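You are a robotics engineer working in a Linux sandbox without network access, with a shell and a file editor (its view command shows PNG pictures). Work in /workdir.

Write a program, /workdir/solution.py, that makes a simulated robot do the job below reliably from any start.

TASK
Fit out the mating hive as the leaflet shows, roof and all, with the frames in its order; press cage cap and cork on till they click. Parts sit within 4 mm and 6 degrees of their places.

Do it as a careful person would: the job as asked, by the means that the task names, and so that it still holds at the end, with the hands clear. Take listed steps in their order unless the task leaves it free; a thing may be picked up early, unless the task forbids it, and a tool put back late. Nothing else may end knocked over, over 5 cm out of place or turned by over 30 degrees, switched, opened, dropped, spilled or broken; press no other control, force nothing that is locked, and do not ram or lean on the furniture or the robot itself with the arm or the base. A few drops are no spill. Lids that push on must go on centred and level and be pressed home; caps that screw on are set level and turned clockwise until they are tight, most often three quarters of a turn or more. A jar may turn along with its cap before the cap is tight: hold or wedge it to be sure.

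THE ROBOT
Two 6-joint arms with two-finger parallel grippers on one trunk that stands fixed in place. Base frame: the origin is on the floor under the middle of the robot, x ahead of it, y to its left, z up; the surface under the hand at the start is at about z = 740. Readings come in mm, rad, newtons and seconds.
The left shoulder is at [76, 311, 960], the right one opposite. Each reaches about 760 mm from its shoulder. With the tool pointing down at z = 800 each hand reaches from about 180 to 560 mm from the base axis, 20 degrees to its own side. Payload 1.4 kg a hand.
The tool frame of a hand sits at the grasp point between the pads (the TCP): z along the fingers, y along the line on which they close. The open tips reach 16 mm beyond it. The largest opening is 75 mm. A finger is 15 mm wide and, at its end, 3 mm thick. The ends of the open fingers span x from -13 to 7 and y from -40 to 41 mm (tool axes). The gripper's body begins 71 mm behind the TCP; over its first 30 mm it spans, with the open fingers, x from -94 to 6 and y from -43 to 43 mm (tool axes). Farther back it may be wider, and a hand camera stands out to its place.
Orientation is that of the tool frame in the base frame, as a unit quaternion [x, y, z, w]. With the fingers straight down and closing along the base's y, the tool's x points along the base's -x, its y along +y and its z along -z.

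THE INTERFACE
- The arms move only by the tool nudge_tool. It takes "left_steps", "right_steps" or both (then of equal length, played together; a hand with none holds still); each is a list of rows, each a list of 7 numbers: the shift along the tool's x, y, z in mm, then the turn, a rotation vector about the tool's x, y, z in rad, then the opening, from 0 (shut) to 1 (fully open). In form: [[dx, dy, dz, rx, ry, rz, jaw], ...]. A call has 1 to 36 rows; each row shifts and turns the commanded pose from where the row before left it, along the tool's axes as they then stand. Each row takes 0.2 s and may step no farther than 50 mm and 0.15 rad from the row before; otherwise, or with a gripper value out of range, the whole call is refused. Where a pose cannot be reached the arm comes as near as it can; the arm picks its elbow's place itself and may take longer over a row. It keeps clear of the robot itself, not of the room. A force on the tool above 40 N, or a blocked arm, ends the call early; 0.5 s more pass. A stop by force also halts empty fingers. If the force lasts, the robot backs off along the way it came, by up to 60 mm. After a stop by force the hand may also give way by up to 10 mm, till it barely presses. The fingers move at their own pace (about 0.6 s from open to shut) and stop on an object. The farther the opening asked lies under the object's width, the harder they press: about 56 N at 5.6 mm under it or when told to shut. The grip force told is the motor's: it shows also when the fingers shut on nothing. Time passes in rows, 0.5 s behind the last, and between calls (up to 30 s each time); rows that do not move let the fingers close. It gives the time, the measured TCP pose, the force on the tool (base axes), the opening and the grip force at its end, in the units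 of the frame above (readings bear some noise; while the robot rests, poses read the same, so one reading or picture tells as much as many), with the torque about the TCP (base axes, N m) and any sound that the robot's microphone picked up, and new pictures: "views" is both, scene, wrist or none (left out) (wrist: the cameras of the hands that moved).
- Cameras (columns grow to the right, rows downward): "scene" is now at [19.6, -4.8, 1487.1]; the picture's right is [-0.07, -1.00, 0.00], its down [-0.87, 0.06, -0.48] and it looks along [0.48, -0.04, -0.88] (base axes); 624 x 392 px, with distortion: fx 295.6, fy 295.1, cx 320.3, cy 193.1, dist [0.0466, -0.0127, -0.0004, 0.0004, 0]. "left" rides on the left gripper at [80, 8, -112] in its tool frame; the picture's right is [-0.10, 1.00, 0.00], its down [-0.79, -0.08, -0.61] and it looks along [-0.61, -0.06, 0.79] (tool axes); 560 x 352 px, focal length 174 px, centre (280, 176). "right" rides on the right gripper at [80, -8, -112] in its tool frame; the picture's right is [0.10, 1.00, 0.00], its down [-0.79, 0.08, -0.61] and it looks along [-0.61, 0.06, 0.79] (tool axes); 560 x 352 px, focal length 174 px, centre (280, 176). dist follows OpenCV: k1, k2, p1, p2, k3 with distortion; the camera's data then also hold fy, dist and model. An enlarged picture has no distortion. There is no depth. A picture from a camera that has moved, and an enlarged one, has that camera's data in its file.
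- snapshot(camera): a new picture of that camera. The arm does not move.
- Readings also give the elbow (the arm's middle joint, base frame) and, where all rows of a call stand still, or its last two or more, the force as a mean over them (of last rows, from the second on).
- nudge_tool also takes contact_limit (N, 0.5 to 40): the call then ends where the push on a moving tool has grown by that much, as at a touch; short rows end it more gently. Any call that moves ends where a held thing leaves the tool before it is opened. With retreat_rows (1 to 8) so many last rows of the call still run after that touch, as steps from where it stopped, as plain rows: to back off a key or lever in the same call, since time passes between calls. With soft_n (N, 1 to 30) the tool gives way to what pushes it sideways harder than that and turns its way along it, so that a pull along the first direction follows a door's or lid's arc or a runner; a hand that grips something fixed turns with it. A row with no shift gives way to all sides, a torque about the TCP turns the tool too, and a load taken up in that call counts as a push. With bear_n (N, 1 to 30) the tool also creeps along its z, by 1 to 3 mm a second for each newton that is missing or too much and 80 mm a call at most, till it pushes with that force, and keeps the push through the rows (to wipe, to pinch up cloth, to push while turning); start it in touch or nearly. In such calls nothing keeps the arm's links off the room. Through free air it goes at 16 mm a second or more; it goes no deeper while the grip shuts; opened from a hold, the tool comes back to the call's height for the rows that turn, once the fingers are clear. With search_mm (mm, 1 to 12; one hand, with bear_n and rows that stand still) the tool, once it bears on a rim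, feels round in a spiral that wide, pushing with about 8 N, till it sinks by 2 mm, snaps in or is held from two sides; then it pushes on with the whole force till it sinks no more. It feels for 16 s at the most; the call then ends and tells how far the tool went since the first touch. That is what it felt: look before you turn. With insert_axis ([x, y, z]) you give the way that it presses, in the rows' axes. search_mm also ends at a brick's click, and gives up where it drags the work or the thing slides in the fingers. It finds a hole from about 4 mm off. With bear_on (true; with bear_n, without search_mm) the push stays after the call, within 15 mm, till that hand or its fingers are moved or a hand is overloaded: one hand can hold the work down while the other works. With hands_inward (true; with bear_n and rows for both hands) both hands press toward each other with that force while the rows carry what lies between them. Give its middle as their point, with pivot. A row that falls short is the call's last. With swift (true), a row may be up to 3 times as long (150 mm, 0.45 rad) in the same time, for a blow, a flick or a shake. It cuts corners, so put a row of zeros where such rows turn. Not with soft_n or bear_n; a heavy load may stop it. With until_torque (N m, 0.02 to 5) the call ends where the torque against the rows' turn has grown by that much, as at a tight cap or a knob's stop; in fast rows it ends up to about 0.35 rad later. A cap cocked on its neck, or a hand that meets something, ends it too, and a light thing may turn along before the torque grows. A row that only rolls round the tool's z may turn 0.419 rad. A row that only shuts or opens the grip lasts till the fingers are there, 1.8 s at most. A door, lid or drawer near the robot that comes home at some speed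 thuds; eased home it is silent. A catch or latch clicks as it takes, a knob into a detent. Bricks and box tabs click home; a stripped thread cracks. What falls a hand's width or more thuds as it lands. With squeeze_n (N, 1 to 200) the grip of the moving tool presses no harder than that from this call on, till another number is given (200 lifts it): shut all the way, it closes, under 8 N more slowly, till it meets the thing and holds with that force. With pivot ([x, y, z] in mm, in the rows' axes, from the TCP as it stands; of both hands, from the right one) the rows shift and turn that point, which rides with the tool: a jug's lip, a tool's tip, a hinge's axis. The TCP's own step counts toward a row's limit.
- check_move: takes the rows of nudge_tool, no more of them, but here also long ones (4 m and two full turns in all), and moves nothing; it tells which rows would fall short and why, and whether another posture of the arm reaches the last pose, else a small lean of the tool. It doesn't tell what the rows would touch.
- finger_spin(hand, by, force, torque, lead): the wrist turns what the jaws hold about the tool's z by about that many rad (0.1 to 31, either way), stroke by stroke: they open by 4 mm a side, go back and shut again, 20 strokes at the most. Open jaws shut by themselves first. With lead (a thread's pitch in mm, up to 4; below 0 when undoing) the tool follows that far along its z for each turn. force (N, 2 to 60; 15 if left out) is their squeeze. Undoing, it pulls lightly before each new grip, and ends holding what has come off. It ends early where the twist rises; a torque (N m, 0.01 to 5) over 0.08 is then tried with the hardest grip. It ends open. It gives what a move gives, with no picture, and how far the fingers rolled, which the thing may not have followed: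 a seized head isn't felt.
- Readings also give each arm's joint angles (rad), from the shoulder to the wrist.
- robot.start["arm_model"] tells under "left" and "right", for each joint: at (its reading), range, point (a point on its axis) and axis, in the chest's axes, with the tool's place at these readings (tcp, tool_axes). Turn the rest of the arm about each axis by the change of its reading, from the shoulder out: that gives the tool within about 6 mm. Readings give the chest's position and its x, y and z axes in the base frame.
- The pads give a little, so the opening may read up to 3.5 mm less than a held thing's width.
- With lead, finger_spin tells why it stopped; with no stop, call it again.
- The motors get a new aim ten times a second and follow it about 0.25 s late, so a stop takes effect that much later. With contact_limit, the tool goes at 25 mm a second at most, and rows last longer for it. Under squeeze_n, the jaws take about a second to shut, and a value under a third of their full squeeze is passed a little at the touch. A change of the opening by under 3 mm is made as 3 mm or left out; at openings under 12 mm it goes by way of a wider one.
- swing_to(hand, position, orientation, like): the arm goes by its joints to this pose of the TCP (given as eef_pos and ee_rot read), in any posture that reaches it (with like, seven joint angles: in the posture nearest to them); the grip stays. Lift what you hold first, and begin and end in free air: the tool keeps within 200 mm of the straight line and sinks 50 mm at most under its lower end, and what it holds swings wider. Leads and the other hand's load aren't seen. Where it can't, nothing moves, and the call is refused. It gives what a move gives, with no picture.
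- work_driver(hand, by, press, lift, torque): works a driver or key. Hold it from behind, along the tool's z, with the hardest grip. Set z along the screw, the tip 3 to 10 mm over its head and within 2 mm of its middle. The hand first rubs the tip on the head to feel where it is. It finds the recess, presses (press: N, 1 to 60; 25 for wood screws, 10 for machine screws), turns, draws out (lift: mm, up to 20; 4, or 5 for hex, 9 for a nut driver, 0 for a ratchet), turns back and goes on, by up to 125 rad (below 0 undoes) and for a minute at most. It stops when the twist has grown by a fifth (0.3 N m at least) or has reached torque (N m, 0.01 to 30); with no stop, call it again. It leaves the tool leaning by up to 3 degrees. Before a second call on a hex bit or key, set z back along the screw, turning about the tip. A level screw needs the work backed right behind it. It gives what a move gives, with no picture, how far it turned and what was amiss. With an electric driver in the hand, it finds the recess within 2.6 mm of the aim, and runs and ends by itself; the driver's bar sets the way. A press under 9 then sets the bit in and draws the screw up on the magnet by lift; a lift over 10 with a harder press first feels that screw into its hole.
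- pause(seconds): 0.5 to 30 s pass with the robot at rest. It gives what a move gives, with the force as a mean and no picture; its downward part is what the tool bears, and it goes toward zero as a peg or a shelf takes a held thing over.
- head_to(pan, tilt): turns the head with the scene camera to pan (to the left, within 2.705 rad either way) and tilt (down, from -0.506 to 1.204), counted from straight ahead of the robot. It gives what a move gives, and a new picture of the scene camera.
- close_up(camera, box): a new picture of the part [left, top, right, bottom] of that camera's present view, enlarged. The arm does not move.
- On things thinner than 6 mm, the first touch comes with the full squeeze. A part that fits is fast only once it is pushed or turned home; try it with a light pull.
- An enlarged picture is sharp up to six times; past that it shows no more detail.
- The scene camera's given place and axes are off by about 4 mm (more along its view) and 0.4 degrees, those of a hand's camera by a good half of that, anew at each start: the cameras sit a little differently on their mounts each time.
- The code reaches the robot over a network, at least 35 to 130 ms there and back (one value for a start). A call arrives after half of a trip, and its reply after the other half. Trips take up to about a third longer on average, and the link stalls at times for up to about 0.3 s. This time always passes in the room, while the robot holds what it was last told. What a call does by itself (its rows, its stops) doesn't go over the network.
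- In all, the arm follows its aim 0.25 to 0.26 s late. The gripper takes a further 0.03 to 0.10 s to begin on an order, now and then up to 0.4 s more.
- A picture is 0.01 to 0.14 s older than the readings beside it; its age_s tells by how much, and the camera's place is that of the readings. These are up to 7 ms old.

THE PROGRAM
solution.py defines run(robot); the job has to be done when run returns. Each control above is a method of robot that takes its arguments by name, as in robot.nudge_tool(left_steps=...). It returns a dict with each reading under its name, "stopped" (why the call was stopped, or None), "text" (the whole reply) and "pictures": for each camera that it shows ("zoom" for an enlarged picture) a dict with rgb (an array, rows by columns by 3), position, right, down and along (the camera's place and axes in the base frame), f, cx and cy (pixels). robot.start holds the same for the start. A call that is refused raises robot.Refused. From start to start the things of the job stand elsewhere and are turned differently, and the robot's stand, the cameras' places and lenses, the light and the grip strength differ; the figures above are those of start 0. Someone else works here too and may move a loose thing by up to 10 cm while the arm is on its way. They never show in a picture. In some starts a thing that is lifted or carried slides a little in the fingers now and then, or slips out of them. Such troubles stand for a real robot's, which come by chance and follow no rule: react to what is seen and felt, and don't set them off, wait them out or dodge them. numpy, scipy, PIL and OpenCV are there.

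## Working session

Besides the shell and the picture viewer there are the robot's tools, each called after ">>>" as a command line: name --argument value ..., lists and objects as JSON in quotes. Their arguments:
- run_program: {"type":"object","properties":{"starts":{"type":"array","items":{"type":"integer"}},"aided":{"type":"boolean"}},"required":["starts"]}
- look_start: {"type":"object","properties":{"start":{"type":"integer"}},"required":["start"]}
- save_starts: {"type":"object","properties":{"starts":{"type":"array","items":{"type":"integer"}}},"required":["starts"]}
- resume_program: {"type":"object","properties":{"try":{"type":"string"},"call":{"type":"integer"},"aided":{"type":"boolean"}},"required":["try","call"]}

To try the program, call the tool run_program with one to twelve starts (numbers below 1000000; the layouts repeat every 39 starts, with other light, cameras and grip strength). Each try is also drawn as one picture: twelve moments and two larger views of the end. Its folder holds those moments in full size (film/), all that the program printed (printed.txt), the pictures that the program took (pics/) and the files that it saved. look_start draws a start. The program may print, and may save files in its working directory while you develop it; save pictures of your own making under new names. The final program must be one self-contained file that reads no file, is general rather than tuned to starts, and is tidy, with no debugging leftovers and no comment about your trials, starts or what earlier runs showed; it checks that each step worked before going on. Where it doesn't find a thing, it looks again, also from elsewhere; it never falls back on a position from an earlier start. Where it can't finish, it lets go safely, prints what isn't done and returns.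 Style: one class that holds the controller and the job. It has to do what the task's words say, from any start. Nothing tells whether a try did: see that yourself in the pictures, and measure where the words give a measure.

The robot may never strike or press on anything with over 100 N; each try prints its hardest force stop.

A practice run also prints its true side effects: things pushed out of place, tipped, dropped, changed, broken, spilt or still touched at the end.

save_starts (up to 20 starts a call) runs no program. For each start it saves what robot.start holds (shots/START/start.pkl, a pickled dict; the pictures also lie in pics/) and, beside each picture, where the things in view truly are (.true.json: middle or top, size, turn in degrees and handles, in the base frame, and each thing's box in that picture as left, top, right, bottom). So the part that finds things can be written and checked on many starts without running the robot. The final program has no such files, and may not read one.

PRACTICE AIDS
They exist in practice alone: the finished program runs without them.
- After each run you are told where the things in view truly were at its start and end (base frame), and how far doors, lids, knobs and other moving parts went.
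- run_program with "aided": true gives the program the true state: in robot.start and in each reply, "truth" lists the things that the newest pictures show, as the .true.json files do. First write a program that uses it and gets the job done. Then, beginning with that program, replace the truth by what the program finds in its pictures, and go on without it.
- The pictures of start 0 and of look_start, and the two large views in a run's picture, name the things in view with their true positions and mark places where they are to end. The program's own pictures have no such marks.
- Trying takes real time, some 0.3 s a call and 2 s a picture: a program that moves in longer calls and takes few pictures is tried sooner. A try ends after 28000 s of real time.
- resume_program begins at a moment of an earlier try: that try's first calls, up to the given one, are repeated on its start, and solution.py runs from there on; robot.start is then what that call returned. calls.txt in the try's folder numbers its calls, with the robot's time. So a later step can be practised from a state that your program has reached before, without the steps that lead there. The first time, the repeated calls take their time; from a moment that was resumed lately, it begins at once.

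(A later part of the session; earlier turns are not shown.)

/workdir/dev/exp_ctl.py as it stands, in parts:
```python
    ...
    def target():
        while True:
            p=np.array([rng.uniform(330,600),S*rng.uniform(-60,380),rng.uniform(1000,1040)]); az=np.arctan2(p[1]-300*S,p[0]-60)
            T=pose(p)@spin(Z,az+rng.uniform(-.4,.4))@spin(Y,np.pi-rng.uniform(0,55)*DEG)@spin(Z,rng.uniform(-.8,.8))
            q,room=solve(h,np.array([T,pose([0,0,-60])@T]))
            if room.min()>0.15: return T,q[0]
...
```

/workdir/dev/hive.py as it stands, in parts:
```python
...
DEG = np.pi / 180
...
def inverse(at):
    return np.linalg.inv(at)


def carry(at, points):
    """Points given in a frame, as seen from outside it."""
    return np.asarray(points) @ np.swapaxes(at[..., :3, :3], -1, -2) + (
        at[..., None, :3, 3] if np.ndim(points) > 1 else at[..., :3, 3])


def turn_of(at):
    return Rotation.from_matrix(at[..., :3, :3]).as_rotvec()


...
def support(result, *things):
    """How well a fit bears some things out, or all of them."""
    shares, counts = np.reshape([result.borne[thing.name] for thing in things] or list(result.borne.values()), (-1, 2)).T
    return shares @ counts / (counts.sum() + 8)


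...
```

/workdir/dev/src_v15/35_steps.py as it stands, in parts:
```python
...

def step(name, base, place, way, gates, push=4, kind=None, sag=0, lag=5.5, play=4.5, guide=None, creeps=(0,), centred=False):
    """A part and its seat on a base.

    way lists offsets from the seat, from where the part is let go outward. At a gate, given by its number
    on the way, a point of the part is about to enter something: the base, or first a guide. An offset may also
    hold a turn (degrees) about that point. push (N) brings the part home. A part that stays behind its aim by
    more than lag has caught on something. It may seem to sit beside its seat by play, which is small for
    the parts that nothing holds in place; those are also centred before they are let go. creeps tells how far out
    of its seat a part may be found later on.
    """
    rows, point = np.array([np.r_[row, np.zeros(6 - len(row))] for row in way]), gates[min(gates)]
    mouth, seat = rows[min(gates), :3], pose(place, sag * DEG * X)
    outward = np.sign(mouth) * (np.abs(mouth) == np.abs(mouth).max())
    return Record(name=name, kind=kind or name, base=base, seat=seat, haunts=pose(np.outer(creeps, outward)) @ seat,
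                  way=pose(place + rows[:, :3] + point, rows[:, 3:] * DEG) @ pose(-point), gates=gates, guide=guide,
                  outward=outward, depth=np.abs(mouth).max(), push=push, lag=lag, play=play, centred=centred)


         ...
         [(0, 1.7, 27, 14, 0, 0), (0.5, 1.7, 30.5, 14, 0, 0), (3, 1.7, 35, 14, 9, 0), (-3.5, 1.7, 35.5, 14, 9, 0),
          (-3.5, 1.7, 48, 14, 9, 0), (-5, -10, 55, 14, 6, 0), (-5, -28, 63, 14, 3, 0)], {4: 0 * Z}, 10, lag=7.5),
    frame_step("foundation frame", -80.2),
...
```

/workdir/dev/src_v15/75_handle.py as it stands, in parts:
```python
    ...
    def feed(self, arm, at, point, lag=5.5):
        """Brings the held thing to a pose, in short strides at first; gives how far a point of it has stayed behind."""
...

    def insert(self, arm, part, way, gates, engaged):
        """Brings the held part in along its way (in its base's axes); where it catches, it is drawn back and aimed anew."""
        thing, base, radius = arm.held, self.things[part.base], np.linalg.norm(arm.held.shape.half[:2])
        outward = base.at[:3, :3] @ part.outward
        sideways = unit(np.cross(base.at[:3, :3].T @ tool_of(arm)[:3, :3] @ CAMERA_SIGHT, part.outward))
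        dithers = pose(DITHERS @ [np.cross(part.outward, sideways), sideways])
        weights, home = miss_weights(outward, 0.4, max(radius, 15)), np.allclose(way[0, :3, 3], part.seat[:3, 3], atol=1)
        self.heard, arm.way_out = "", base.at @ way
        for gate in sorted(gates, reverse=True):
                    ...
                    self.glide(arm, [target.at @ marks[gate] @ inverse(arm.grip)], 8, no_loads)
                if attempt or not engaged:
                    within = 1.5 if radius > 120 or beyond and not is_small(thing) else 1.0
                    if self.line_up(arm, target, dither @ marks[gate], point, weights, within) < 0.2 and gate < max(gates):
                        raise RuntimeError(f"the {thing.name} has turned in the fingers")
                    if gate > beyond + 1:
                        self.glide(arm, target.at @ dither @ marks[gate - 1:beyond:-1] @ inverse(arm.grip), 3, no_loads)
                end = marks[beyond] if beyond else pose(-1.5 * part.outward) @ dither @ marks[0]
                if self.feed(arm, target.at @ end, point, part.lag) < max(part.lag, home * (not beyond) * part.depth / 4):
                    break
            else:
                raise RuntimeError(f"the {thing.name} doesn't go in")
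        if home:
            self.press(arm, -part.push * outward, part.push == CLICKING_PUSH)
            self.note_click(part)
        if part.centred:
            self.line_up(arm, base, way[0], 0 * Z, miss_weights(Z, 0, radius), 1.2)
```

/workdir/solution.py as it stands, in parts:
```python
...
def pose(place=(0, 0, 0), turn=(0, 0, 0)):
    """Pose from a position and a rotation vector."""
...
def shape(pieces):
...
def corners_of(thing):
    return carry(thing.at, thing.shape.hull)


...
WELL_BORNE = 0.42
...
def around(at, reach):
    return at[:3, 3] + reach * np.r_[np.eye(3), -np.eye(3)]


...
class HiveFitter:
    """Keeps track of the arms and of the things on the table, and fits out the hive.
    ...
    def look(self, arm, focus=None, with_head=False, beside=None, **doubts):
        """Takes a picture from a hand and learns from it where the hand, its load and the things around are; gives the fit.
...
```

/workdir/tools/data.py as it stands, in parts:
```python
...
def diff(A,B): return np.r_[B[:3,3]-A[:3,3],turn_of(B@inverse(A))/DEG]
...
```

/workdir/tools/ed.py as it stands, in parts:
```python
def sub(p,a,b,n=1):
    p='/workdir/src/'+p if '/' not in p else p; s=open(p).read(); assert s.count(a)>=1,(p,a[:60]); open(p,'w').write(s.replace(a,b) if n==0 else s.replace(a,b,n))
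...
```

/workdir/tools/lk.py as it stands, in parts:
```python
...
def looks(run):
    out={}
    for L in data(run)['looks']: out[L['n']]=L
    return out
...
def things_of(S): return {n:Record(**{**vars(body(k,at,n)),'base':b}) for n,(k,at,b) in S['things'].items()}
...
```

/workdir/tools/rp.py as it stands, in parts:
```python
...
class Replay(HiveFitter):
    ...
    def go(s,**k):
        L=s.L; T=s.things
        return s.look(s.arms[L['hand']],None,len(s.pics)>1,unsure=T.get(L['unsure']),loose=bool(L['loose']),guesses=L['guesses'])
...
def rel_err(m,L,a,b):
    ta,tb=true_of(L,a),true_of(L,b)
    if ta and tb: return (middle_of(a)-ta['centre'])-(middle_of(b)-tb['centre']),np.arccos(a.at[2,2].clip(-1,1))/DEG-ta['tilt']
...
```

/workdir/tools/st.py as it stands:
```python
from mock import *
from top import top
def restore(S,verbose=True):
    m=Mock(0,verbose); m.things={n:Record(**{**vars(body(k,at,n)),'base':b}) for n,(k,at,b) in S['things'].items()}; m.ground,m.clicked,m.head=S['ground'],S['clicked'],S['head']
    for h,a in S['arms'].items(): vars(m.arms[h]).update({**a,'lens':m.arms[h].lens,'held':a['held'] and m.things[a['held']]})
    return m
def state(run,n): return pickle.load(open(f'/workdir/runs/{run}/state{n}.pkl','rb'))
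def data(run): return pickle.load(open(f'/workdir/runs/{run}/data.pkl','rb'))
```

```bash
cd /workdir && cat build.py; ls dev; sed -n 1,80p dev/hooks.py 2>/dev/null; cat dev/toguard.py dev/probe.py 2>/dev/null | cut -c1-220; cat tools/lk.py
```

```text
import glob,sys
text=''.join(open(f).read() for f in sorted(glob.glob('/workdir/src/*.py')))
open('/workdir/dev/hive.py','w').write(text)
if len(sys.argv)>1:
    open('/workdir/solution.py','w').write(text+''.join('\n\n'+open('/workdir/dev/'+a+'.py').read() for a in sys.argv[1:] if a!='clean'))
__pycache__
exp1.py
exp2.py
exp3.py
exp4.py
exp5.py
exp_ctl.py
exp_draw.py
exp_probe.py
full.py
grounds.pkl
headfit.pkl
hive.py
hooks.py
kin.py
layouts.pkl
layouts2.pkl
parts.py
probe.py
resume_state.pkl
solution_v15_clean.py
src_v1
src_v10
src_v11
src_v12
src_v13
src_v14
src_v15
src_v2
src_v3
src_v4
src_v5
src_v6
src_v7
src_v8
src_v9
surv.py
toguard.py
vis.py
wristfit.pkl
import pickle, time, traceback, json
np.set_printoptions(precision=1,suppress=True,linewidth=200)
KIND={'hive box':'box','mouse guard':'guard','frame feeder':'feeder','feeder float':'float','queen cage':'cage','cage cap':'cap','feed cork':'cork','hive roof':'roof','frame rack':'rack'}
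def dd(A,B): return np.r_[B[:3,3]-A[:3,3],turn_of(B@inverse(A))/DEG]
def V(v,p=1): return '['+' '.join(('%.*f'%(p,x)).replace('-0.0','0').replace('.0','') if p else '%d'%round(x) for x in v)+']'
class Dev(HiveFitter):
    def __init__(s,robot):
        s.f=open('log.txt','w'); s.log=[]; s.t=0; s.n=0; s.truth=[]; s.t0=time.time(); s.looks=[]; s.np=0; s.alltruth={}
        super().__init__(robot)
    def say(s,*a): print('%d|%.0f'%(s.n,s.t),*a,file=s.f,flush=True)
    def state(s):
        return dict(things={n:(t.kind,t.at,t.base) for n,t in s.things.items()},ground=s.ground,lost=dict(s.lost),clicked=set(s.clicked),head=s.head and Record(**{**vars(s.head),'image':None}),
            arms={h:{**vars(a),'held':a.held and a.held.name,'lens':None,'origin':a.origin} for h,a in s.arms.items()},n=s.n,t=s.t)
    def restore(s,S):
        s.things={n:Record(**{**vars(body(k,at,n)),'base':b}) for n,(k,at,b) in S['things'].items()}; s.ground,s.clicked,s.head,s.n,s.lost=S['ground'],S['clicked'],S['head'],S['n'],S.get('lost',{})
        for h,a in S['arms'].items(): vars(s.arms[h]).update({**a,'lens':s.arms[h].lens,'held':a['held'] and s.things[a['held']]})
    def order(s,control,**k):
        s.n+=1
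        try: r=super().order(control,**k)
        except RuntimeError: s.n-=1; raise
        s.t=r.get('time_s',s.t); s.reply=r
        extra=[l for l in r.get('text','').split('\n') if l and not l.startswith(('time_s','left_','right_','chest','head pan','left joints','right joints','stops so far'))]
        if r.get('stopped') or (extra and control not in('snapshot','close_up','head_to')): s.say('   !',control,r.get('stopped'),extra)
        if r.get('truth') is not None and r.get('pictures'):
            s.truth=[t for t in s.truth or [] if k.get('camera')=='scene' and all(t['name']!=u['name'] for u in r['truth'])]*(s.log[-1][1] in('snapshot','close_up') if s.log else 0)+r['truth']
            for t in s.truth: s.alltruth[t['name']+(str(np.round(np.array(t['centre'])/15)) if t['name']=='brood frame' else '')]=t
        s.log.append((s.n,control,{h:(a.aim,a.q,a.opening,a.held and a.held.name,a.sag,a.slack,r.get(h+'_contact_force'),r.get(h+'_ft_torque')) for h,a in s.arms.items()},s.t))
        return r
    def force(s,arm): return V(s.reply.get(arm.hand+'_contact_force',[0]),0)
    def true_rel(s,thing,truth=None):
        "estimate minus truth of a thing's middle, relative to the box where it is seen"
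        def T(th):
            c=[t for t in truth or s.truth or [] if KIND.get(t['name'],t['name'])==th.kind]
            return min(c,key=lambda t:np.linalg.norm(t['centre']-middle_of(th))) if c else None
        t=T(thing)
        if not t: return ''
        e=middle_of(thing)-t['centre']; b=s.things.get('box'); tb=b and T(b); out='err'+V(e); tilt=np.arccos(thing.at[2,2].clip(-1,1))/DEG
        if t['tilt'] or tilt>2: out+=' tilt %s/%.0f'%(t['tilt'],tilt)
        if tb and thing is not b:
            eb=middle_of(b)-tb['centre']; loc=(np.array(t['centre'])-tb['centre'])@spin(Z,tb['yaw']*DEG)[:3,:3]+b.shape.middle-thing.shape.middle
            if np.linalg.norm(loc[:2])<150: out='rel'+V((e-eb)@b.at[:3,:3])+out[out.index(']')+1:]+' TRUE%s y%.0f'%(V(loc),wrap((t['yaw']-tb['yaw'])*DEG)/DEG)
        return out
    def interpret(s,views,carrier=None,unsure=None,loose=False,guesses=(),depth=2.5):
        pre=s.state(); r=super().interpret(views,carrier,unsure,loose,guesses,depth)
        s.looks.append(dict(n=s.n,hand=carrier and carrier.hand,pre=pre,post=s.state(),unsure=unsure and unsure.name,loose=loose,guesses=guesses,views=[Record(**{**vars(v),'image':None}) for v in r.views],truth=s.truth))
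        if not carrier: s.say('  head %.2f %s %.2f %s'%(support(r),unsure.name[:5],support(r,unsure),s.true_rel(unsure)))
        return r
    def look(s,arm,focus=None,with_head=False,beside=None,**k):
        e0=tool_of(arm); g0=arm.grip if arm.held else None; s.truth=[]
        r=super().look(arm,focus,with_head,beside,**k); ch=[t for t in [arm.held,k.get('unsure')] if t]
        s.say('  look',arm.hand[0],V(dd(e0,tool_of(arm))[:3]),'' if g0 is None else 'grip'+V(dd(pose(),inverse(arm.grip)@g0),0),'%.2f'%support(r),'st%.2f'%s.stereo(arm,tool_of(arm)) if with_head and arm.held else '',' ; '.join('%s %.2f %s'%(t.name[:5],support(r,t),s.true_rel(t)) for t in ch))
        return r
    def settle(s,arm,goal,point,weights,within,tries=5):
        m0=correction(arm,goal,point,weights).miss; n=s.n; super().settle(arm,goal,point,weights,within,tries)
        if s.n>n: s.say('  settle %.1f>%.1f/%d'%(m0,correction(arm,goal,point,weights).miss,s.n-n))
    def pinch(s,thing,move):
        s.say('PINCH',thing.name,move.hand,'cost %.1f'%move.cost,'open',V(move.openings,0),'tool',V(move.tool[:3,3],0),'z',V((thing.at@move.tool)[:3,2]*10,0),'at',V(middle_of(thing),0))
        try: return super().pinch(thing,move)
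        finally: s.say('  opening',s.arms[move.hand].opening)
    def feed(s,arm,at,point,lag=5.5):
        ok=super().feed(arm,at,point,lag); s.say('  feed','%.1f'%ok,V(dd(at,arm.held.at)),s.force(arm)); return ok
    def press(s,arm,force,till):
        a=tool_of(arm); super().press(arm,force,till); s.say('  press',V(dd(a,tool_of(arm))),s.force(arm),s.heard)
    def click_home(s,arm,part): s.say('  click_home',clicked(s.heard)); super().click_home(arm,part)
    def show(s,arm,near,base): s.say('  show'); super().show(arm,near,base)
    def edge_away(s,arm): r=super().edge_away(arm); s.say('  ! edge_away',r); return r
    def drag(s,thing,route): s.say('DRAG',thing.name,V(dd(route[0],route[-1]),0)); super().drag(thing,route)
    def shove(s,thing,st): s.say('SHOVE',thing.name,st.hand,'rake'*int(st.raking),V(middle_of(body(thing.kind,st.poses[-1]))-middle_of(thing),0),V(dd(thing.at,st.poses[-1])[5:],0)); a=thing.at; m=middle_of(thing); super().shove(thing,st); s.say('  shoved',V(middle_of(thing)-m,0),V(dd(a,thing.at)[5:],0))
    def move_to_stop(s,thing,m): s.say('STOP',thing.name,V(m.join[0,:3,3],0)); super().move_to_stop(thing,m)
    def refind(s,thing,views,reach): a=thing.at; c=super().refind(thing,views,reach); s.say('  refind',thing.name,'%.2f'%c,V(dd(a,thing.at),0),s.true_rel(thing)); return c
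    def inspect(s,part,arm=None):
        ok=super().inspect(part,arm); sh,tu=off_seat(part.kind,s.things[part.name].at,s.things[part.base].at@part.seat); s.say('RESULT',part.name,ok,V(sh),V(tu/DEG)); return ok
    def seek(s,names,views,least,*a):
        had=set(s.things); d=super().seek(names,views,least,*a); T=list(s.alltruth.values())
        new=[t for n,t in s.things.items() if n not in had]
        if new or d: s.say('  seek',' ; '.join('%s%s %.2f %s'%('?'*any(t is o for o in d),t.name[:9],credit(t.proof),s.true_rel(t,T)) for t in new+d))
        return d
    def survey(s):
        s.say('SURVEY'); first=not s.head; ok=super().survey()
        if first: s.leaf()
def job(d):
    d.persist(d.survey); d.persist(d.place_box); orig=d.insert
    class Done(BaseException): pass
    def ins(arm,part,*a):
        orig(arm,part,*a)
        if part.name=='guard':
            d.look(arm,np.r_[corners_of(arm.held),around(arm.held.at,40)],with_head=True,unsure=d.things['box']); raise Done
    d.insert=ins
    try:
        for _ in range(3): d.persist(d.advance)
    except Done: pass
def run(robot): main(robot,job)
def job(d):
    S=pickle.load(open('/workdir/dev/resume_state.pkl','rb')) if False else STATE
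    d.restore(S); arm=d.arms['right']
    note_posture(arm,joints_of(d.robot.start,'right')); d.follow(arm,arm.grip); box=d.things['box']
    def tell():
        r=inverse(box.at)@d.things['guard'].at; print('est',r[:3,3]-[0,-81,26],turn_of(r)/DEG,carry(r,[(-40,-4,0),(40,-4,0)]).ravel(),[t for t in d.truth if t['name'] in('hive box','mouse guard')][:2])
    tell(); d.look(arm,np.r_[corners_of(arm.held),around(arm.held.at,40)],with_head=True,unsure=box); tell()
    d.relax(arm); g=arm.held; arm.held=None; d.set_jaws(arm,13); d.look(arm,np.r_[corners_of(g),around(g.at,40)],with_head=True,unsure=g,loose=True); tell()
def run(robot): main(robot,job)
"lk.py k run:n,n ... : recorded looks with the fitted outlines (k = enlargement; negative = no outlines)"
from st import *
@cache
def pic_files(run):
    F=sorted((f for f in glob.glob(f'/workdir/runs/{run}/pics/*.png') if not os.path.basename(f).startswith('000')),key=lambda f:int(os.path.basename(f).split('_')[0]))
    N=[l[0] for l in data(run)['log'] if l[1] in('snapshot','close_up','head_to')]
    assert len(F)==len(N),(len(F),len(N)); return dict(zip(N,F))
def pic_of(run,n): return load_pic(pic_files(run)[n])
def looks(run):
    out={}
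    for L in data(run)['looks']: out[L['n']]=L
    return out
def views_of(run,L):
    V=L['views']
    for k,v in enumerate(V):
        p=pic_of(run,L['n']-len(V)+1+k); v.image=view_of(p,v.at).image; v.raw=p['rgb']
    return V
def things_of(S): return {n:Record(**{**vars(body(k,at,n)),'base':b}) for n,(k,at,b) in S['things'].items()}
if __name__=='__main__':
    ims=[]; k=float(sys.argv[1])
    for a in sys.argv[2:]:
        run,ns=a.split(':'); LL=looks(run)
        for n in ns.split(','):
            L=LL[int(n)]
            for v in views_of(run,L): v.image=v.raw.astype(np.float32); ims.append(draw(v,list(things_of(L['post']).values()) if k>0 else [],k=abs(k)))
    mont(ims,'/tmp/m.png',2)
```

```bash
cd /workdir/tools && export OMP_NUM_THREADS=1 && cat > g12.py <<'EOF'
from rp import *
for run in sys.argv[1:]:
    LL=looks(run)
    for n,L in LL.items():
        if not L['hand'] or L['pre']['arms'][L['hand']]['held']!='guard' or L['unsure']!='box': continue
        T=things_of(L['post']); r=inverse(T['box'].at)@T['guard'].at
        m=Replay(run,L); res=m.go(); r2=inverse(m.things['box'].at)@m.things['guard'].at
        print(run,n,'logged',carry(r,[(-40,-4,0),(40,-4,0)]).round(1).ravel(),'replay',carry(r2,[(-40,-4,0),(40,-4,0)]).round(1).ravel(),'origin',r2[:3,3].round(1),(turn_of(r2)/DEG).round(0),'sup %.2f'%support(res,m.things['guard']))
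EOF
timeout 550 python3 g12.py 041_start130 041_start169 041_start208 041_start247; tail -15 ../runs/041_start130/log.txt; grep -n "def \|^[A-Z_]* = " ../src/30_shapes.py | head -60; grep -n -A14 '"guard"' ../src/30_shapes.py | head -60
```

```text
041_start130 677 logged [ -49.9 -116.2   99.4   29.9 -117.3   94. ] replay [ -49.8 -116.2   99.4   30.  -117.3   94. ] origin [  -9.8 -112.8   97.6] [13.  4. -1.] sup 0.58
041_start130 681 logged [-40.6 -84.8  79.   38.6 -83.6  67.8] replay [-40.5 -84.8  79.1  38.7 -83.6  67.9] origin [ -0.8 -80.3  74.5] [13.  8. -0.] sup 0.67
041_start130 684 logged [-42.8 -84.4  79.5  36.3 -83.7  67.5] replay [-42.8 -84.4  79.5  36.3 -83.7  67.5] origin [ -3.1 -80.2  74.4] [13.  9. -0.] sup 0.67
041_start130 690 logged [-39.  -83.5  55.2  41.  -83.8  55. ] replay [-39.1 -83.5  55.3  40.9 -83.8  54.9] origin [  0.9 -79.8  56. ] [13.  0. -0.] sup 0.63
041_start169 256 logged [  23.5  -95.1  176.7   66.3 -152.6  141.1] replay [  23.5  -95.2  176.7   66.3 -152.6  141. ] origin [  48.3 -122.3  160.3] [ 34.  13. -57.] sup 0.60
041_start169 259 logged [ -44.8 -111.8   86.7   35.2 -110.9   83.5] replay [ -44.8 -111.8   86.7   35.2 -110.9   83.5] origin [  -4.8 -107.4   86.1] [15.  2.  0.] sup 0.43
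041_start169 263 logged [-49.7 -77.   91.6  27.3 -80.1  69.9] replay [-49.7 -76.9  91.6  27.2 -80.1  69.9] origin [-10.8 -74.6  81.7] [14. 15. -4.] sup 0.56
041_start169 270 logged [-41.  -82.5  82.3  37.9 -80.9  69.3] replay [-41.  -82.5  82.4  37.9 -80.8  69.3] origin [ -1.5 -77.8  76.8] [14.  9.  0.] sup 0.50
041_start169 277 logged [-39.5 -81.9  79.4  39.8 -80.4  68.6] replay [-39.5 -81.9  79.3  39.8 -80.4  68.6] origin [  0.2 -77.3  74.9] [14.  8.  0.] sup 0.52
041_start169 296 logged [-40.3 -82.9  83.5  38.3 -80.5  68.5] replay [-40.5 -82.9  83.5  38.1 -80.5  68.4] origin [ -1.2 -77.8  76.8] [12. 11.  1.] sup 0.53
041_start169 303 logged [-39.  -82.   79.7  40.1 -80.5  67.7] replay [-38.9 -82.   79.7  40.1 -80.5  67.7] origin [  0.6 -77.3  74.5] [12.  9.  0.] sup 0.51
041_start169 310 logged [-42.  -84.   81.   36.8 -81.7  67.6] replay [-41.8 -84.1  81.2  37.  -81.7  67.7] origin [ -2.4 -79.   75.3] [12. 10.  1.] sup 0.50
041_start169 328 logged [-40.1 -82.4  81.   38.9 -80.1  68.1] replay [-39.5 -82.2  80.1  39.6 -80.1  68.3] origin [  0.1 -77.2  75.1] [13.  9.  1.] sup 0.49
041_start169 335 logged [-43.4 -84.   82.4  35.3 -82.2  68.3] replay [-43.4 -84.   82.4  35.3 -82.2  68.3] origin [ -4.  -79.2  76.2] [13. 10.  0.] sup 0.48
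041_start169 342 logged [-44.9 -84.1  81.1  33.9 -81.9  67.8] replay [-42.7 -83.1  77.8  36.5 -82.1  67. ] origin [ -3.  -78.7  73.2] [12.  8. -0.] sup 0.48
041_start169 358 logged [-41.  -85.5  80.4  38.2 -83.4  69.8] replay [-41.1 -85.5  80.5  38.2 -83.4  69.9] origin [ -1.4 -80.6  76.1] [14.  8.  1.] sup 0.40
041_start169 365 logged [-42.  -83.9  79.   37.2 -82.8  67.9] replay [-41.2 -83.9  77.9  38.1 -82.8  67.5] origin [ -1.5 -79.5  73.7] [14.  8. -0.] sup 0.44
041_start169 372 logged [-41.4 -85.5  78.   37.9 -82.8  67.9] replay [-41.4 -85.6  78.   37.9 -82.8  67.9] origin [ -1.8 -80.3  74. ] [14.  7.  1.] sup 0.45
041_start169 420 logged [ -42.6 -115.    87.4   37.1 -113.5   80.8] replay [ -42.6 -114.8   87.4   37.1 -113.4   80.8] origin [  -2.8 -110.2   85.1] [15.  5.  0.] sup 0.63
041_start169 424 logged [-44.8 -87.4  80.1  34.  -84.9  66.6] replay [-44.2 -87.2  79.8  34.8 -85.1  67.1] origin [ -4.7 -82.2  74.4] [13.  9.  0.] sup 0.67
041_start169 430 logged [-41.2 -84.9  77.7  38.  -83.6  66.7] replay [-41.3 -84.9  77.8  37.9 -83.5  66.6] origin [ -1.6 -80.3  73.1] [13.  8.  0.] sup 0.66
041_start169 437 logged [-44.2 -85.2  78.5  34.9 -83.5  66.3] replay [-44.2 -85.3  78.5  34.9 -83.5  66.3] origin [ -4.6 -80.5  73.3] [13.  9.  0.] sup 0.67
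041_start169 447 logged [-41.2 -84.6  56.3  38.8 -83.7  54.4] replay [-40.9 -84.5  56.1  39.1 -83.8  54.6] origin [ -0.9 -80.3  56.3] [13.  1.  0.] sup 0.65
041_start208 313 logged [ -32.2 -189.6   93.    47.5 -196.2   89.6] replay [ -32.1 -189.5   93.2   47.5 -196.2   89.7] origin [   8.  -188.9   91.2] [-3.  3. -5.] sup 0.50
041_start208 316 logged [ -43.1 -114.2   84.8   36.8 -115.    80.1] replay [ -43.1 -114.3   84.7   36.8 -115.    80.1] origin [  -3.1 -110.7   83.3] [13.  3. -1.] sup 0.36
041_start208 321 logged [-44.9 -90.7  80.   33.9 -88.   66.2] replay [-45.  -90.8  79.9  33.7 -88.   66.1] origin [ -5.6 -85.5  73.9] [12. 10.  1.] sup 0.46
041_start208 328 logged [-43.2 -86.8  82.6  35.4 -84.1  67.7] replay [-43.2 -86.8  82.5  35.3 -84.1  67.7] origin [ -3.9 -81.6  76. ] [13. 11.  1.] sup 0.44
041_start208 335 logged [-39.6 -85.6  78.8  39.7 -84.6  68.4] replay [-39.5 -85.6  78.8  39.8 -84.6  68.4] origin [  0.2 -81.2  74.4] [13.  8. -0.] sup 0.42
041_start208 351 logged [-42.1 -86.7  85.   36.4 -84.5  69.7] replay [-42.1 -86.6  84.9  36.4 -84.4  69.7] origin [ -2.8 -81.7  78.3] [15. 11.  0.] sup 0.42
041_start208 358 logged [-36.3 -85.4  75.1  42.7 -84.2  62.8] replay [-36.2 -85.4  75.   42.9 -84.2  62.8] origin [  3.4 -80.9  69.9] [14.  9. -0.] sup 0.41
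041_start208 365 logged [-41.6 -85.1  78.9  37.6 -84.6  68. ] replay [-41.6 -85.1  78.9  37.6 -84.6  68. ] origin [ -1.9 -81.   74.4] [14.  8. -1.] sup 0.42
041_start208 378 logged [-38.9 -84.4  56.6  41.1 -84.7  57. ] replay [-38.9 -84.4  56.6  41.1 -84.7  57. ] origin [  1.1 -80.6  57.7] [13. -0. -0.] sup 0.41
041_start247 278 logged [ -18.9 -169.9   73.7   55.5 -161.2  101.9] replay [ -18.8 -169.9   73.6   55.5 -161.2  101.9] origin [  18.  -161.5   87.5] [ -3. -21.   6.] sup 0.47
041_start247 281 logged [ -44.  -115.9   85.9   35.8 -115.9   80.1] replay [ -44.  -115.9   86.    35.8 -116.    80.1] origin [  -4.  -112.    83.9] [13.  4. -1.] sup 0.34
041_start247 285 logged [-45.3 -91.1  76.3  34.  -89.   66.4] replay [-46.2 -90.6  75.1  33.2 -88.6  65.3] origin [ -6.5 -85.7  71. ] [12.  7.  1.] sup 0.35
041_start247 292 logged [-42.7 -86.1  79.6  36.1 -84.8  66. ] replay [-42.7 -86.   80.   36.  -84.7  65.9] origin [ -3.3 -81.5  73.9] [14. 10. -0.] sup 0.41
041_start247 299 logged [-42.4 -86.   79.6  36.5 -84.4  66.3] replay [-42.4 -86.1  79.6  36.5 -84.4  66.3] origin [ -2.9 -81.4  73.9] [13. 10.  0.] sup 0.43
041_start247 312 logged [-42.6 -84.9  58.4  37.3 -84.5  55.6] replay [-42.5 -84.9  58.2  37.4 -84.4  55.6] origin [ -2.5 -80.8  57.8] [13.  2.  0.] sup 0.40
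661|1176   look l [-6.1 1.1 -4.3]  0.56  guard 0.85 err[-7.1 -0.7 1.3] tilt 60/60
661|1176 PINCH guard right cost 14.9 open [13 13] tool [-29 -2 61] z [6 6 -5] at [514 2 746]
664|1192   look r [6.2 1.3 1.9]  0.50  guard 0.53 err[-9.1 -1.8 1.3] tilt 60/60
666|1194   look r [0.4 -0.8 -1.3]  0.70  guard 0.64 err[-9.2 -1.1 1.3] tilt 60/60
667|1196   settle 1.9>0.5/1
669|1198   settle 2.7>1.6/1
672|1203   settle 2.1>1.5/1
673|1204   opening 2.9
677|1212   look r [-0.9 -2 6] grip[6 1 -1 0 0 0] 0.59 st0.63 guard 0.58 rel[-0.6 0.3 0.4] tilt 13/14 TRUE[-8.7 -119 93.5] y-1 ; box 0.62 err[-9.7 -0.6 0.5]
681|1216   look r [-1.1 -2.4 1.7] grip[0 0 0 0 0 0] 0.59 st0.59 guard 0.66 rel[0.2 0 0.8] tilt 15/16 TRUE[2.2 -86.4 69.5] y1 ; box 0.55 err[-10.1 -0.6 0.5]
682|1218   settle 2.8>0.6/1
684|1218   look r [-0.5 0.1 0] grip[0 0 0 0 0 0] 0.60 st0.59 guard 0.67 rel[-0.5 -0.1 0.9] tilt 16/16 TRUE[0.8 -86.2 69.5] y1 ; box 0.55 err[-9.8 -0.7 0.5]
688|1230   feed 4.4 [0.9 2.1 3.8 0.6 0 -0.1] [-7 -2 3]
690|1230   look r [-1.4 -1.7 0.6] grip[0 0 0 0 0 0] 0.57 st0.65 guard 0.63 rel[0.6 -0.5 0.8] tilt 13/13 TRUE[0.2 -85.4 51.5] y0 ; box 0.55 err[-10 0.1 0.5]
690|1230 real 1502 cpu 289
5:COLOURS = {
15:SIDE_SHADE = np.array([-0.45, 0.07, 0.09])
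16:PAINT = {name: number for number, name in enumerate(COLOURS)}
19:def piece(corners, colour):
31:def block(xs, ys, zs, colour):
35:def pair(xs, ys, zs, colour, axis):
41:def drum(rings, colour):
46:def sheet(xs, ys, zs, hole_xs, hole_ys, colour):
52:def comb_frame(label):
57:def shape(pieces):
67:TEETH = [(x - 5.5, x + 5.5) for x in -97.7 + 35.1 * np.arange(5)] + [(101, 104.6)]
70:SHAPES = {name: shape(pieces) for name, pieces in {
111:FRAMES = ("foundation frame", "honey frame", "brood frame")
114:SYMMETRY = {"box": 1, "guard": 1, "landing board": 1, "crown board": 1, "leaflet": 1, "parts block": 1, "cap": 24, "cork": 24}
117:def likenesses(kind):
123:def nearest(kind, at, other):
129:def full_turn(kind, at):
134:def resting(kind, up):
142:def unlike(kind, ups, angle):
152:def rests_of(kind):
157:    def height(ups):
165:def leanings(kind):
171:def lies_firmly(thing):
176:def body(kind, at, name=None):
180:def among(thing, others):
184:def is_small(thing):
188:def middle_of(thing):
192:def corners_of(thing):
77:    "guard": (block(40, (-4, 0), (0, 56), "steel") + block(6, (-26, -4), (38, 56), "steel")
78-              + [piece([(x + 4.2 * np.cos(a), y, 8 + 4.2 * np.sin(a)) for a in np.arange(0.5, 8) * np.pi / 4
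79-                        for y in (-4.1, 0.1)], "black") for x in range(-24, 25, 12)]),
80-    "landing board": block(45, 39.5, (0, 9), "wood") + block(7, (-37, -23), (9, 26), "wood"),
81-    "foundation frame": comb_frame("lemon"),
82-    "brood frame": comb_frame("brown"),
83-    "honey frame": comb_frame("orange"),
84-    "feeder": (pair((19.5, 23), 58, (0, 94), "green", X) + pair(19.5, (54.5, 58), (0, 94), "green", Y)
85-               + pair(23, (58, 73), (84, 94), "green", Y) + block(19.5, 54.5, (0, 3), "green")),
86-    "float": block(17, 52, (0, 7.5), "oak") + drum([(7.5, 5.7), (84, 5.7)], "wood"),
87-    "crown board": (pair(119, (72.5, 80), (PLY, 30), "wood", Y) + pair((111.5, 119), 72.5, (PLY, 30), "wood", X)
88-                    + block(111.5, 5.5, (PLY, 28), "wood")
89-                    + sheet((-119, 119), (-80, 0), (0, PLY), CAGE_SLOT[0] + np.array([-6.5, 6.5]),
90-                            CAGE_SLOT[1] + np.array([-17.8, 17.8]), "ply")
91-                    + sheet((-119, 119), (0, 80), (0, PLY), CORK_HOLE[0] + np.array([-12.5, 12.5]),
--
114:SYMMETRY = {"box": 1, "guard": 1, "landing board": 1, "crown board": 1, "leaflet": 1, "parts block": 1, "cap": 24, "cork": 24}
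115-
116-
117-def likenesses(kind):
118-    """The turns about its own upright axis that leave a thing as it was."""
119-    count = SYMMETRY.get(kind, 2)
120-    return spin(Z, np.arange(count) * 2 * np.pi / count)
121-
122-
123-def nearest(kind, at, other):
124-    """Of the poses in which a thing looks the same, the one that is turned most like another pose."""
125-    alike = at @ likenesses(kind)
126-    return alike[np.linalg.norm(turn_of(alike @ inverse(other)), axis=1).argmin()]
127-
128-
--
154:    form, lean = SHAPES[kind], {"guard": 60, "leaflet": -26.8}.get(kind, 0) * DEG
155-    rocking = carry(spin(Z, np.arange(8) * 45 * DEG) @ spin(X, 13 * DEG), Z)
156-
157-    def height(ups):
158-        return ((form.centroid - form.hull) @ ups.T).max(0)
159-
160-    ups = sorted(-ConvexHull(form.hull).equations[:, :3], key=height)
161-    firm = [up for up in ups if height(rocking @ resting(kind, up)[:3, :3]).min() > height(up)]
162-    return unlike(kind, [carry(spin(X, -lean), Z), *firm], 15 * DEG)
163-
164-
165-def leanings(kind):
166-    """Attitudes all round, for a thing that lies propped on others; it has most likely tipped over an edge."""
167-    tipped = [carry(spin(axis, angle), Z) for axis in (X, Y) for angle in np.arange(12) * 30 * DEG]
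168-    return unlike(kind, [*tipped, *unit(np.random.default_rng(0).normal(size=(600, 3)))], 22 * DEG)
```

```bash
cd /workdir && python3 - <<'EOF'
import sys; sys.path[:0]=['/workdir/tools','/workdir']
from ed import *
sub('35_steps.py','''def step(name, base, place, way, gates, push=4, kind=None, sag=0, lag=5.5, play=4.5, guide=None, creeps=(0,), centred=False):''',
'''def step(name, base, place, way, gates, push=4, kind=None, sag=0, lag=5.5, play=4.5, guide=None, creeps=(0,), centred=False,
         leaning=False):''')
sub('35_steps.py','''    of its seat a part may be found later on.
''','''    of its seat a part may be found later on. A part that is left leaning would fall unless its foot has entered.
''')
sub('35_steps.py','''push=push, lag=lag, play=play, centred=centred)''','''push=push, lag=lag, play=play, centred=centred, leaning=leaning)''')
sub('35_steps.py','''{4: 0 * Z}, 10, lag=7.5),''','''{4: 0 * Z}, 10, lag=7.5, leaning=True),''')
sub('75_handle.py','''    def insert(self, arm, part, way, gates, engaged):''','''    def foot_is_in(self, arm, base, at):
        """Looks whether the whole foot of the held thing is about where a pose in a base's axes wants it."""
        thing, foot = arm.held, arm.held.shape.hull[arm.held.shape.hull[:, 2] < 1]
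        self.look(arm, np.r_[corners_of(thing), around(thing.at, 40)], with_head=True, unsure=base)
        return np.linalg.norm(carry(thing.at, foot) - carry(base.at @ at, foot), axis=1).max() < 9.5

    def insert(self, arm, part, way, gates, engaged):''')
sub('75_handle.py','''                if self.feed(arm, target.at @ end, point, part.lag) < max(part.lag, home * (not beyond) * part.depth / 4):
                    break''','''                fed = self.feed(arm, target.at @ end, point, part.lag) < max(part.lag, home * (not beyond) * part.depth / 4)
                if fed and (home or not part.leaning or self.foot_is_in(arm, base, way[0])):
                    break''')
EOF
python3 build.py clean && awk 'length>130' solution.py; cd tools; export OMP_NUM_THREADS=1; cat > g13.py <<'EOF'
from rp import *
import time
orig=HiveFitter.has_slid
def hs(s,arm,views,shown):
    t=time.time(); g=arm.first_grip; r=orig(s,arm,views,shown); s.slid=(r,shown,time.time()-t,diff(pose(),inverse(arm.first_grip)@g)); return r
HiveFitter.has_slid=hs
tot=0;low=0
for run in sys.argv[1:]:
    for n,L in looks(run).items():
        held=L['hand'] and L['pre']['arms'][L['hand']]['held']
        if not held or not L['unsure'] or len(L['views'])<2 or not any(k in held for k in ('cork','cap','cage','guard','float')): continue
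        m=Replay(run,L); m.slid=None; r=m.go()
        if not m.slid: continue
        tot+=1
        if m.slid[1]<WELL_BORNE+0.03:
            low+=1
            if m.slid[0]:
                a,b=m.things[held],m.things[L['unsure']]; e=rel_err(m,L,a,b); T=things_of(L['post']); M=Record(); e0=rel_err(m,L,T[held],T[L['unsure']])
                print(run,n,held,'shown %.2f -> %.2f'%(m.slid[1],support(r,a)),'t %.1f'%m.slid[2],m.slid[3].round(1),'err now',e and e[0].round(1),'before',e0 and e0[0].round(1),flush=True)
    print(run,'total',tot,'low',low,'last t',m.slid and m.slid[2],flush=True)
EOF
ls ../runs | grep 038; timeout 560 python3 g13.py 038_start236 038_start237 038_start238 038_start239 038_start240
```

```text
038_start234
038_start235
038_start236
038_start237
038_start238
038_start239
038_start240
038_start241
038_start242
038_start243
038_start244
038_start245
038_start236 total 19 low 0 last t 0.0006241798400878906
038_start237 total 30 low 5 last t None
038_start238 total 41 low 7 last t None
038_start239 total 60 low 8 last t 0.00075531005859375
038_start240 total 78 low 8 last t None
```

```bash
cd /workdir/tools; export OMP_NUM_THREADS=1; QUIET=1 timeout 570 python3 -u mock.py 12 2>&1 | tail -8; cd ..; cp -r src dev/src_v16; cp solution.py dev/solution_v16_clean.py; python3 -m pyflakes solution.py 2>&1 | head; tail -5 solution.py
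```

```text
12 143s sim925 looks100 stop(float,r3) stop(cap,r3) drag(box) stop(cage,r12) stop(float,r3) drag(box) lan:l18 gua:l13 gua:r3 fou:l8 bro:l7 sec:l9 hon:l8 fee:l9 shove(roof,r60,3) flo:r5 stop(crown,r2) cro:r3 cag:r14 cor:r3 cap:r7 roo:r10
python3.13: No module named pyflakes
        print("Not fitted: " + ", ".join(part.name for part in self.due()) + "." if self.due() else "The hive is fitted out.")


def run(robot):
    HiveFitter(robot).run()
```

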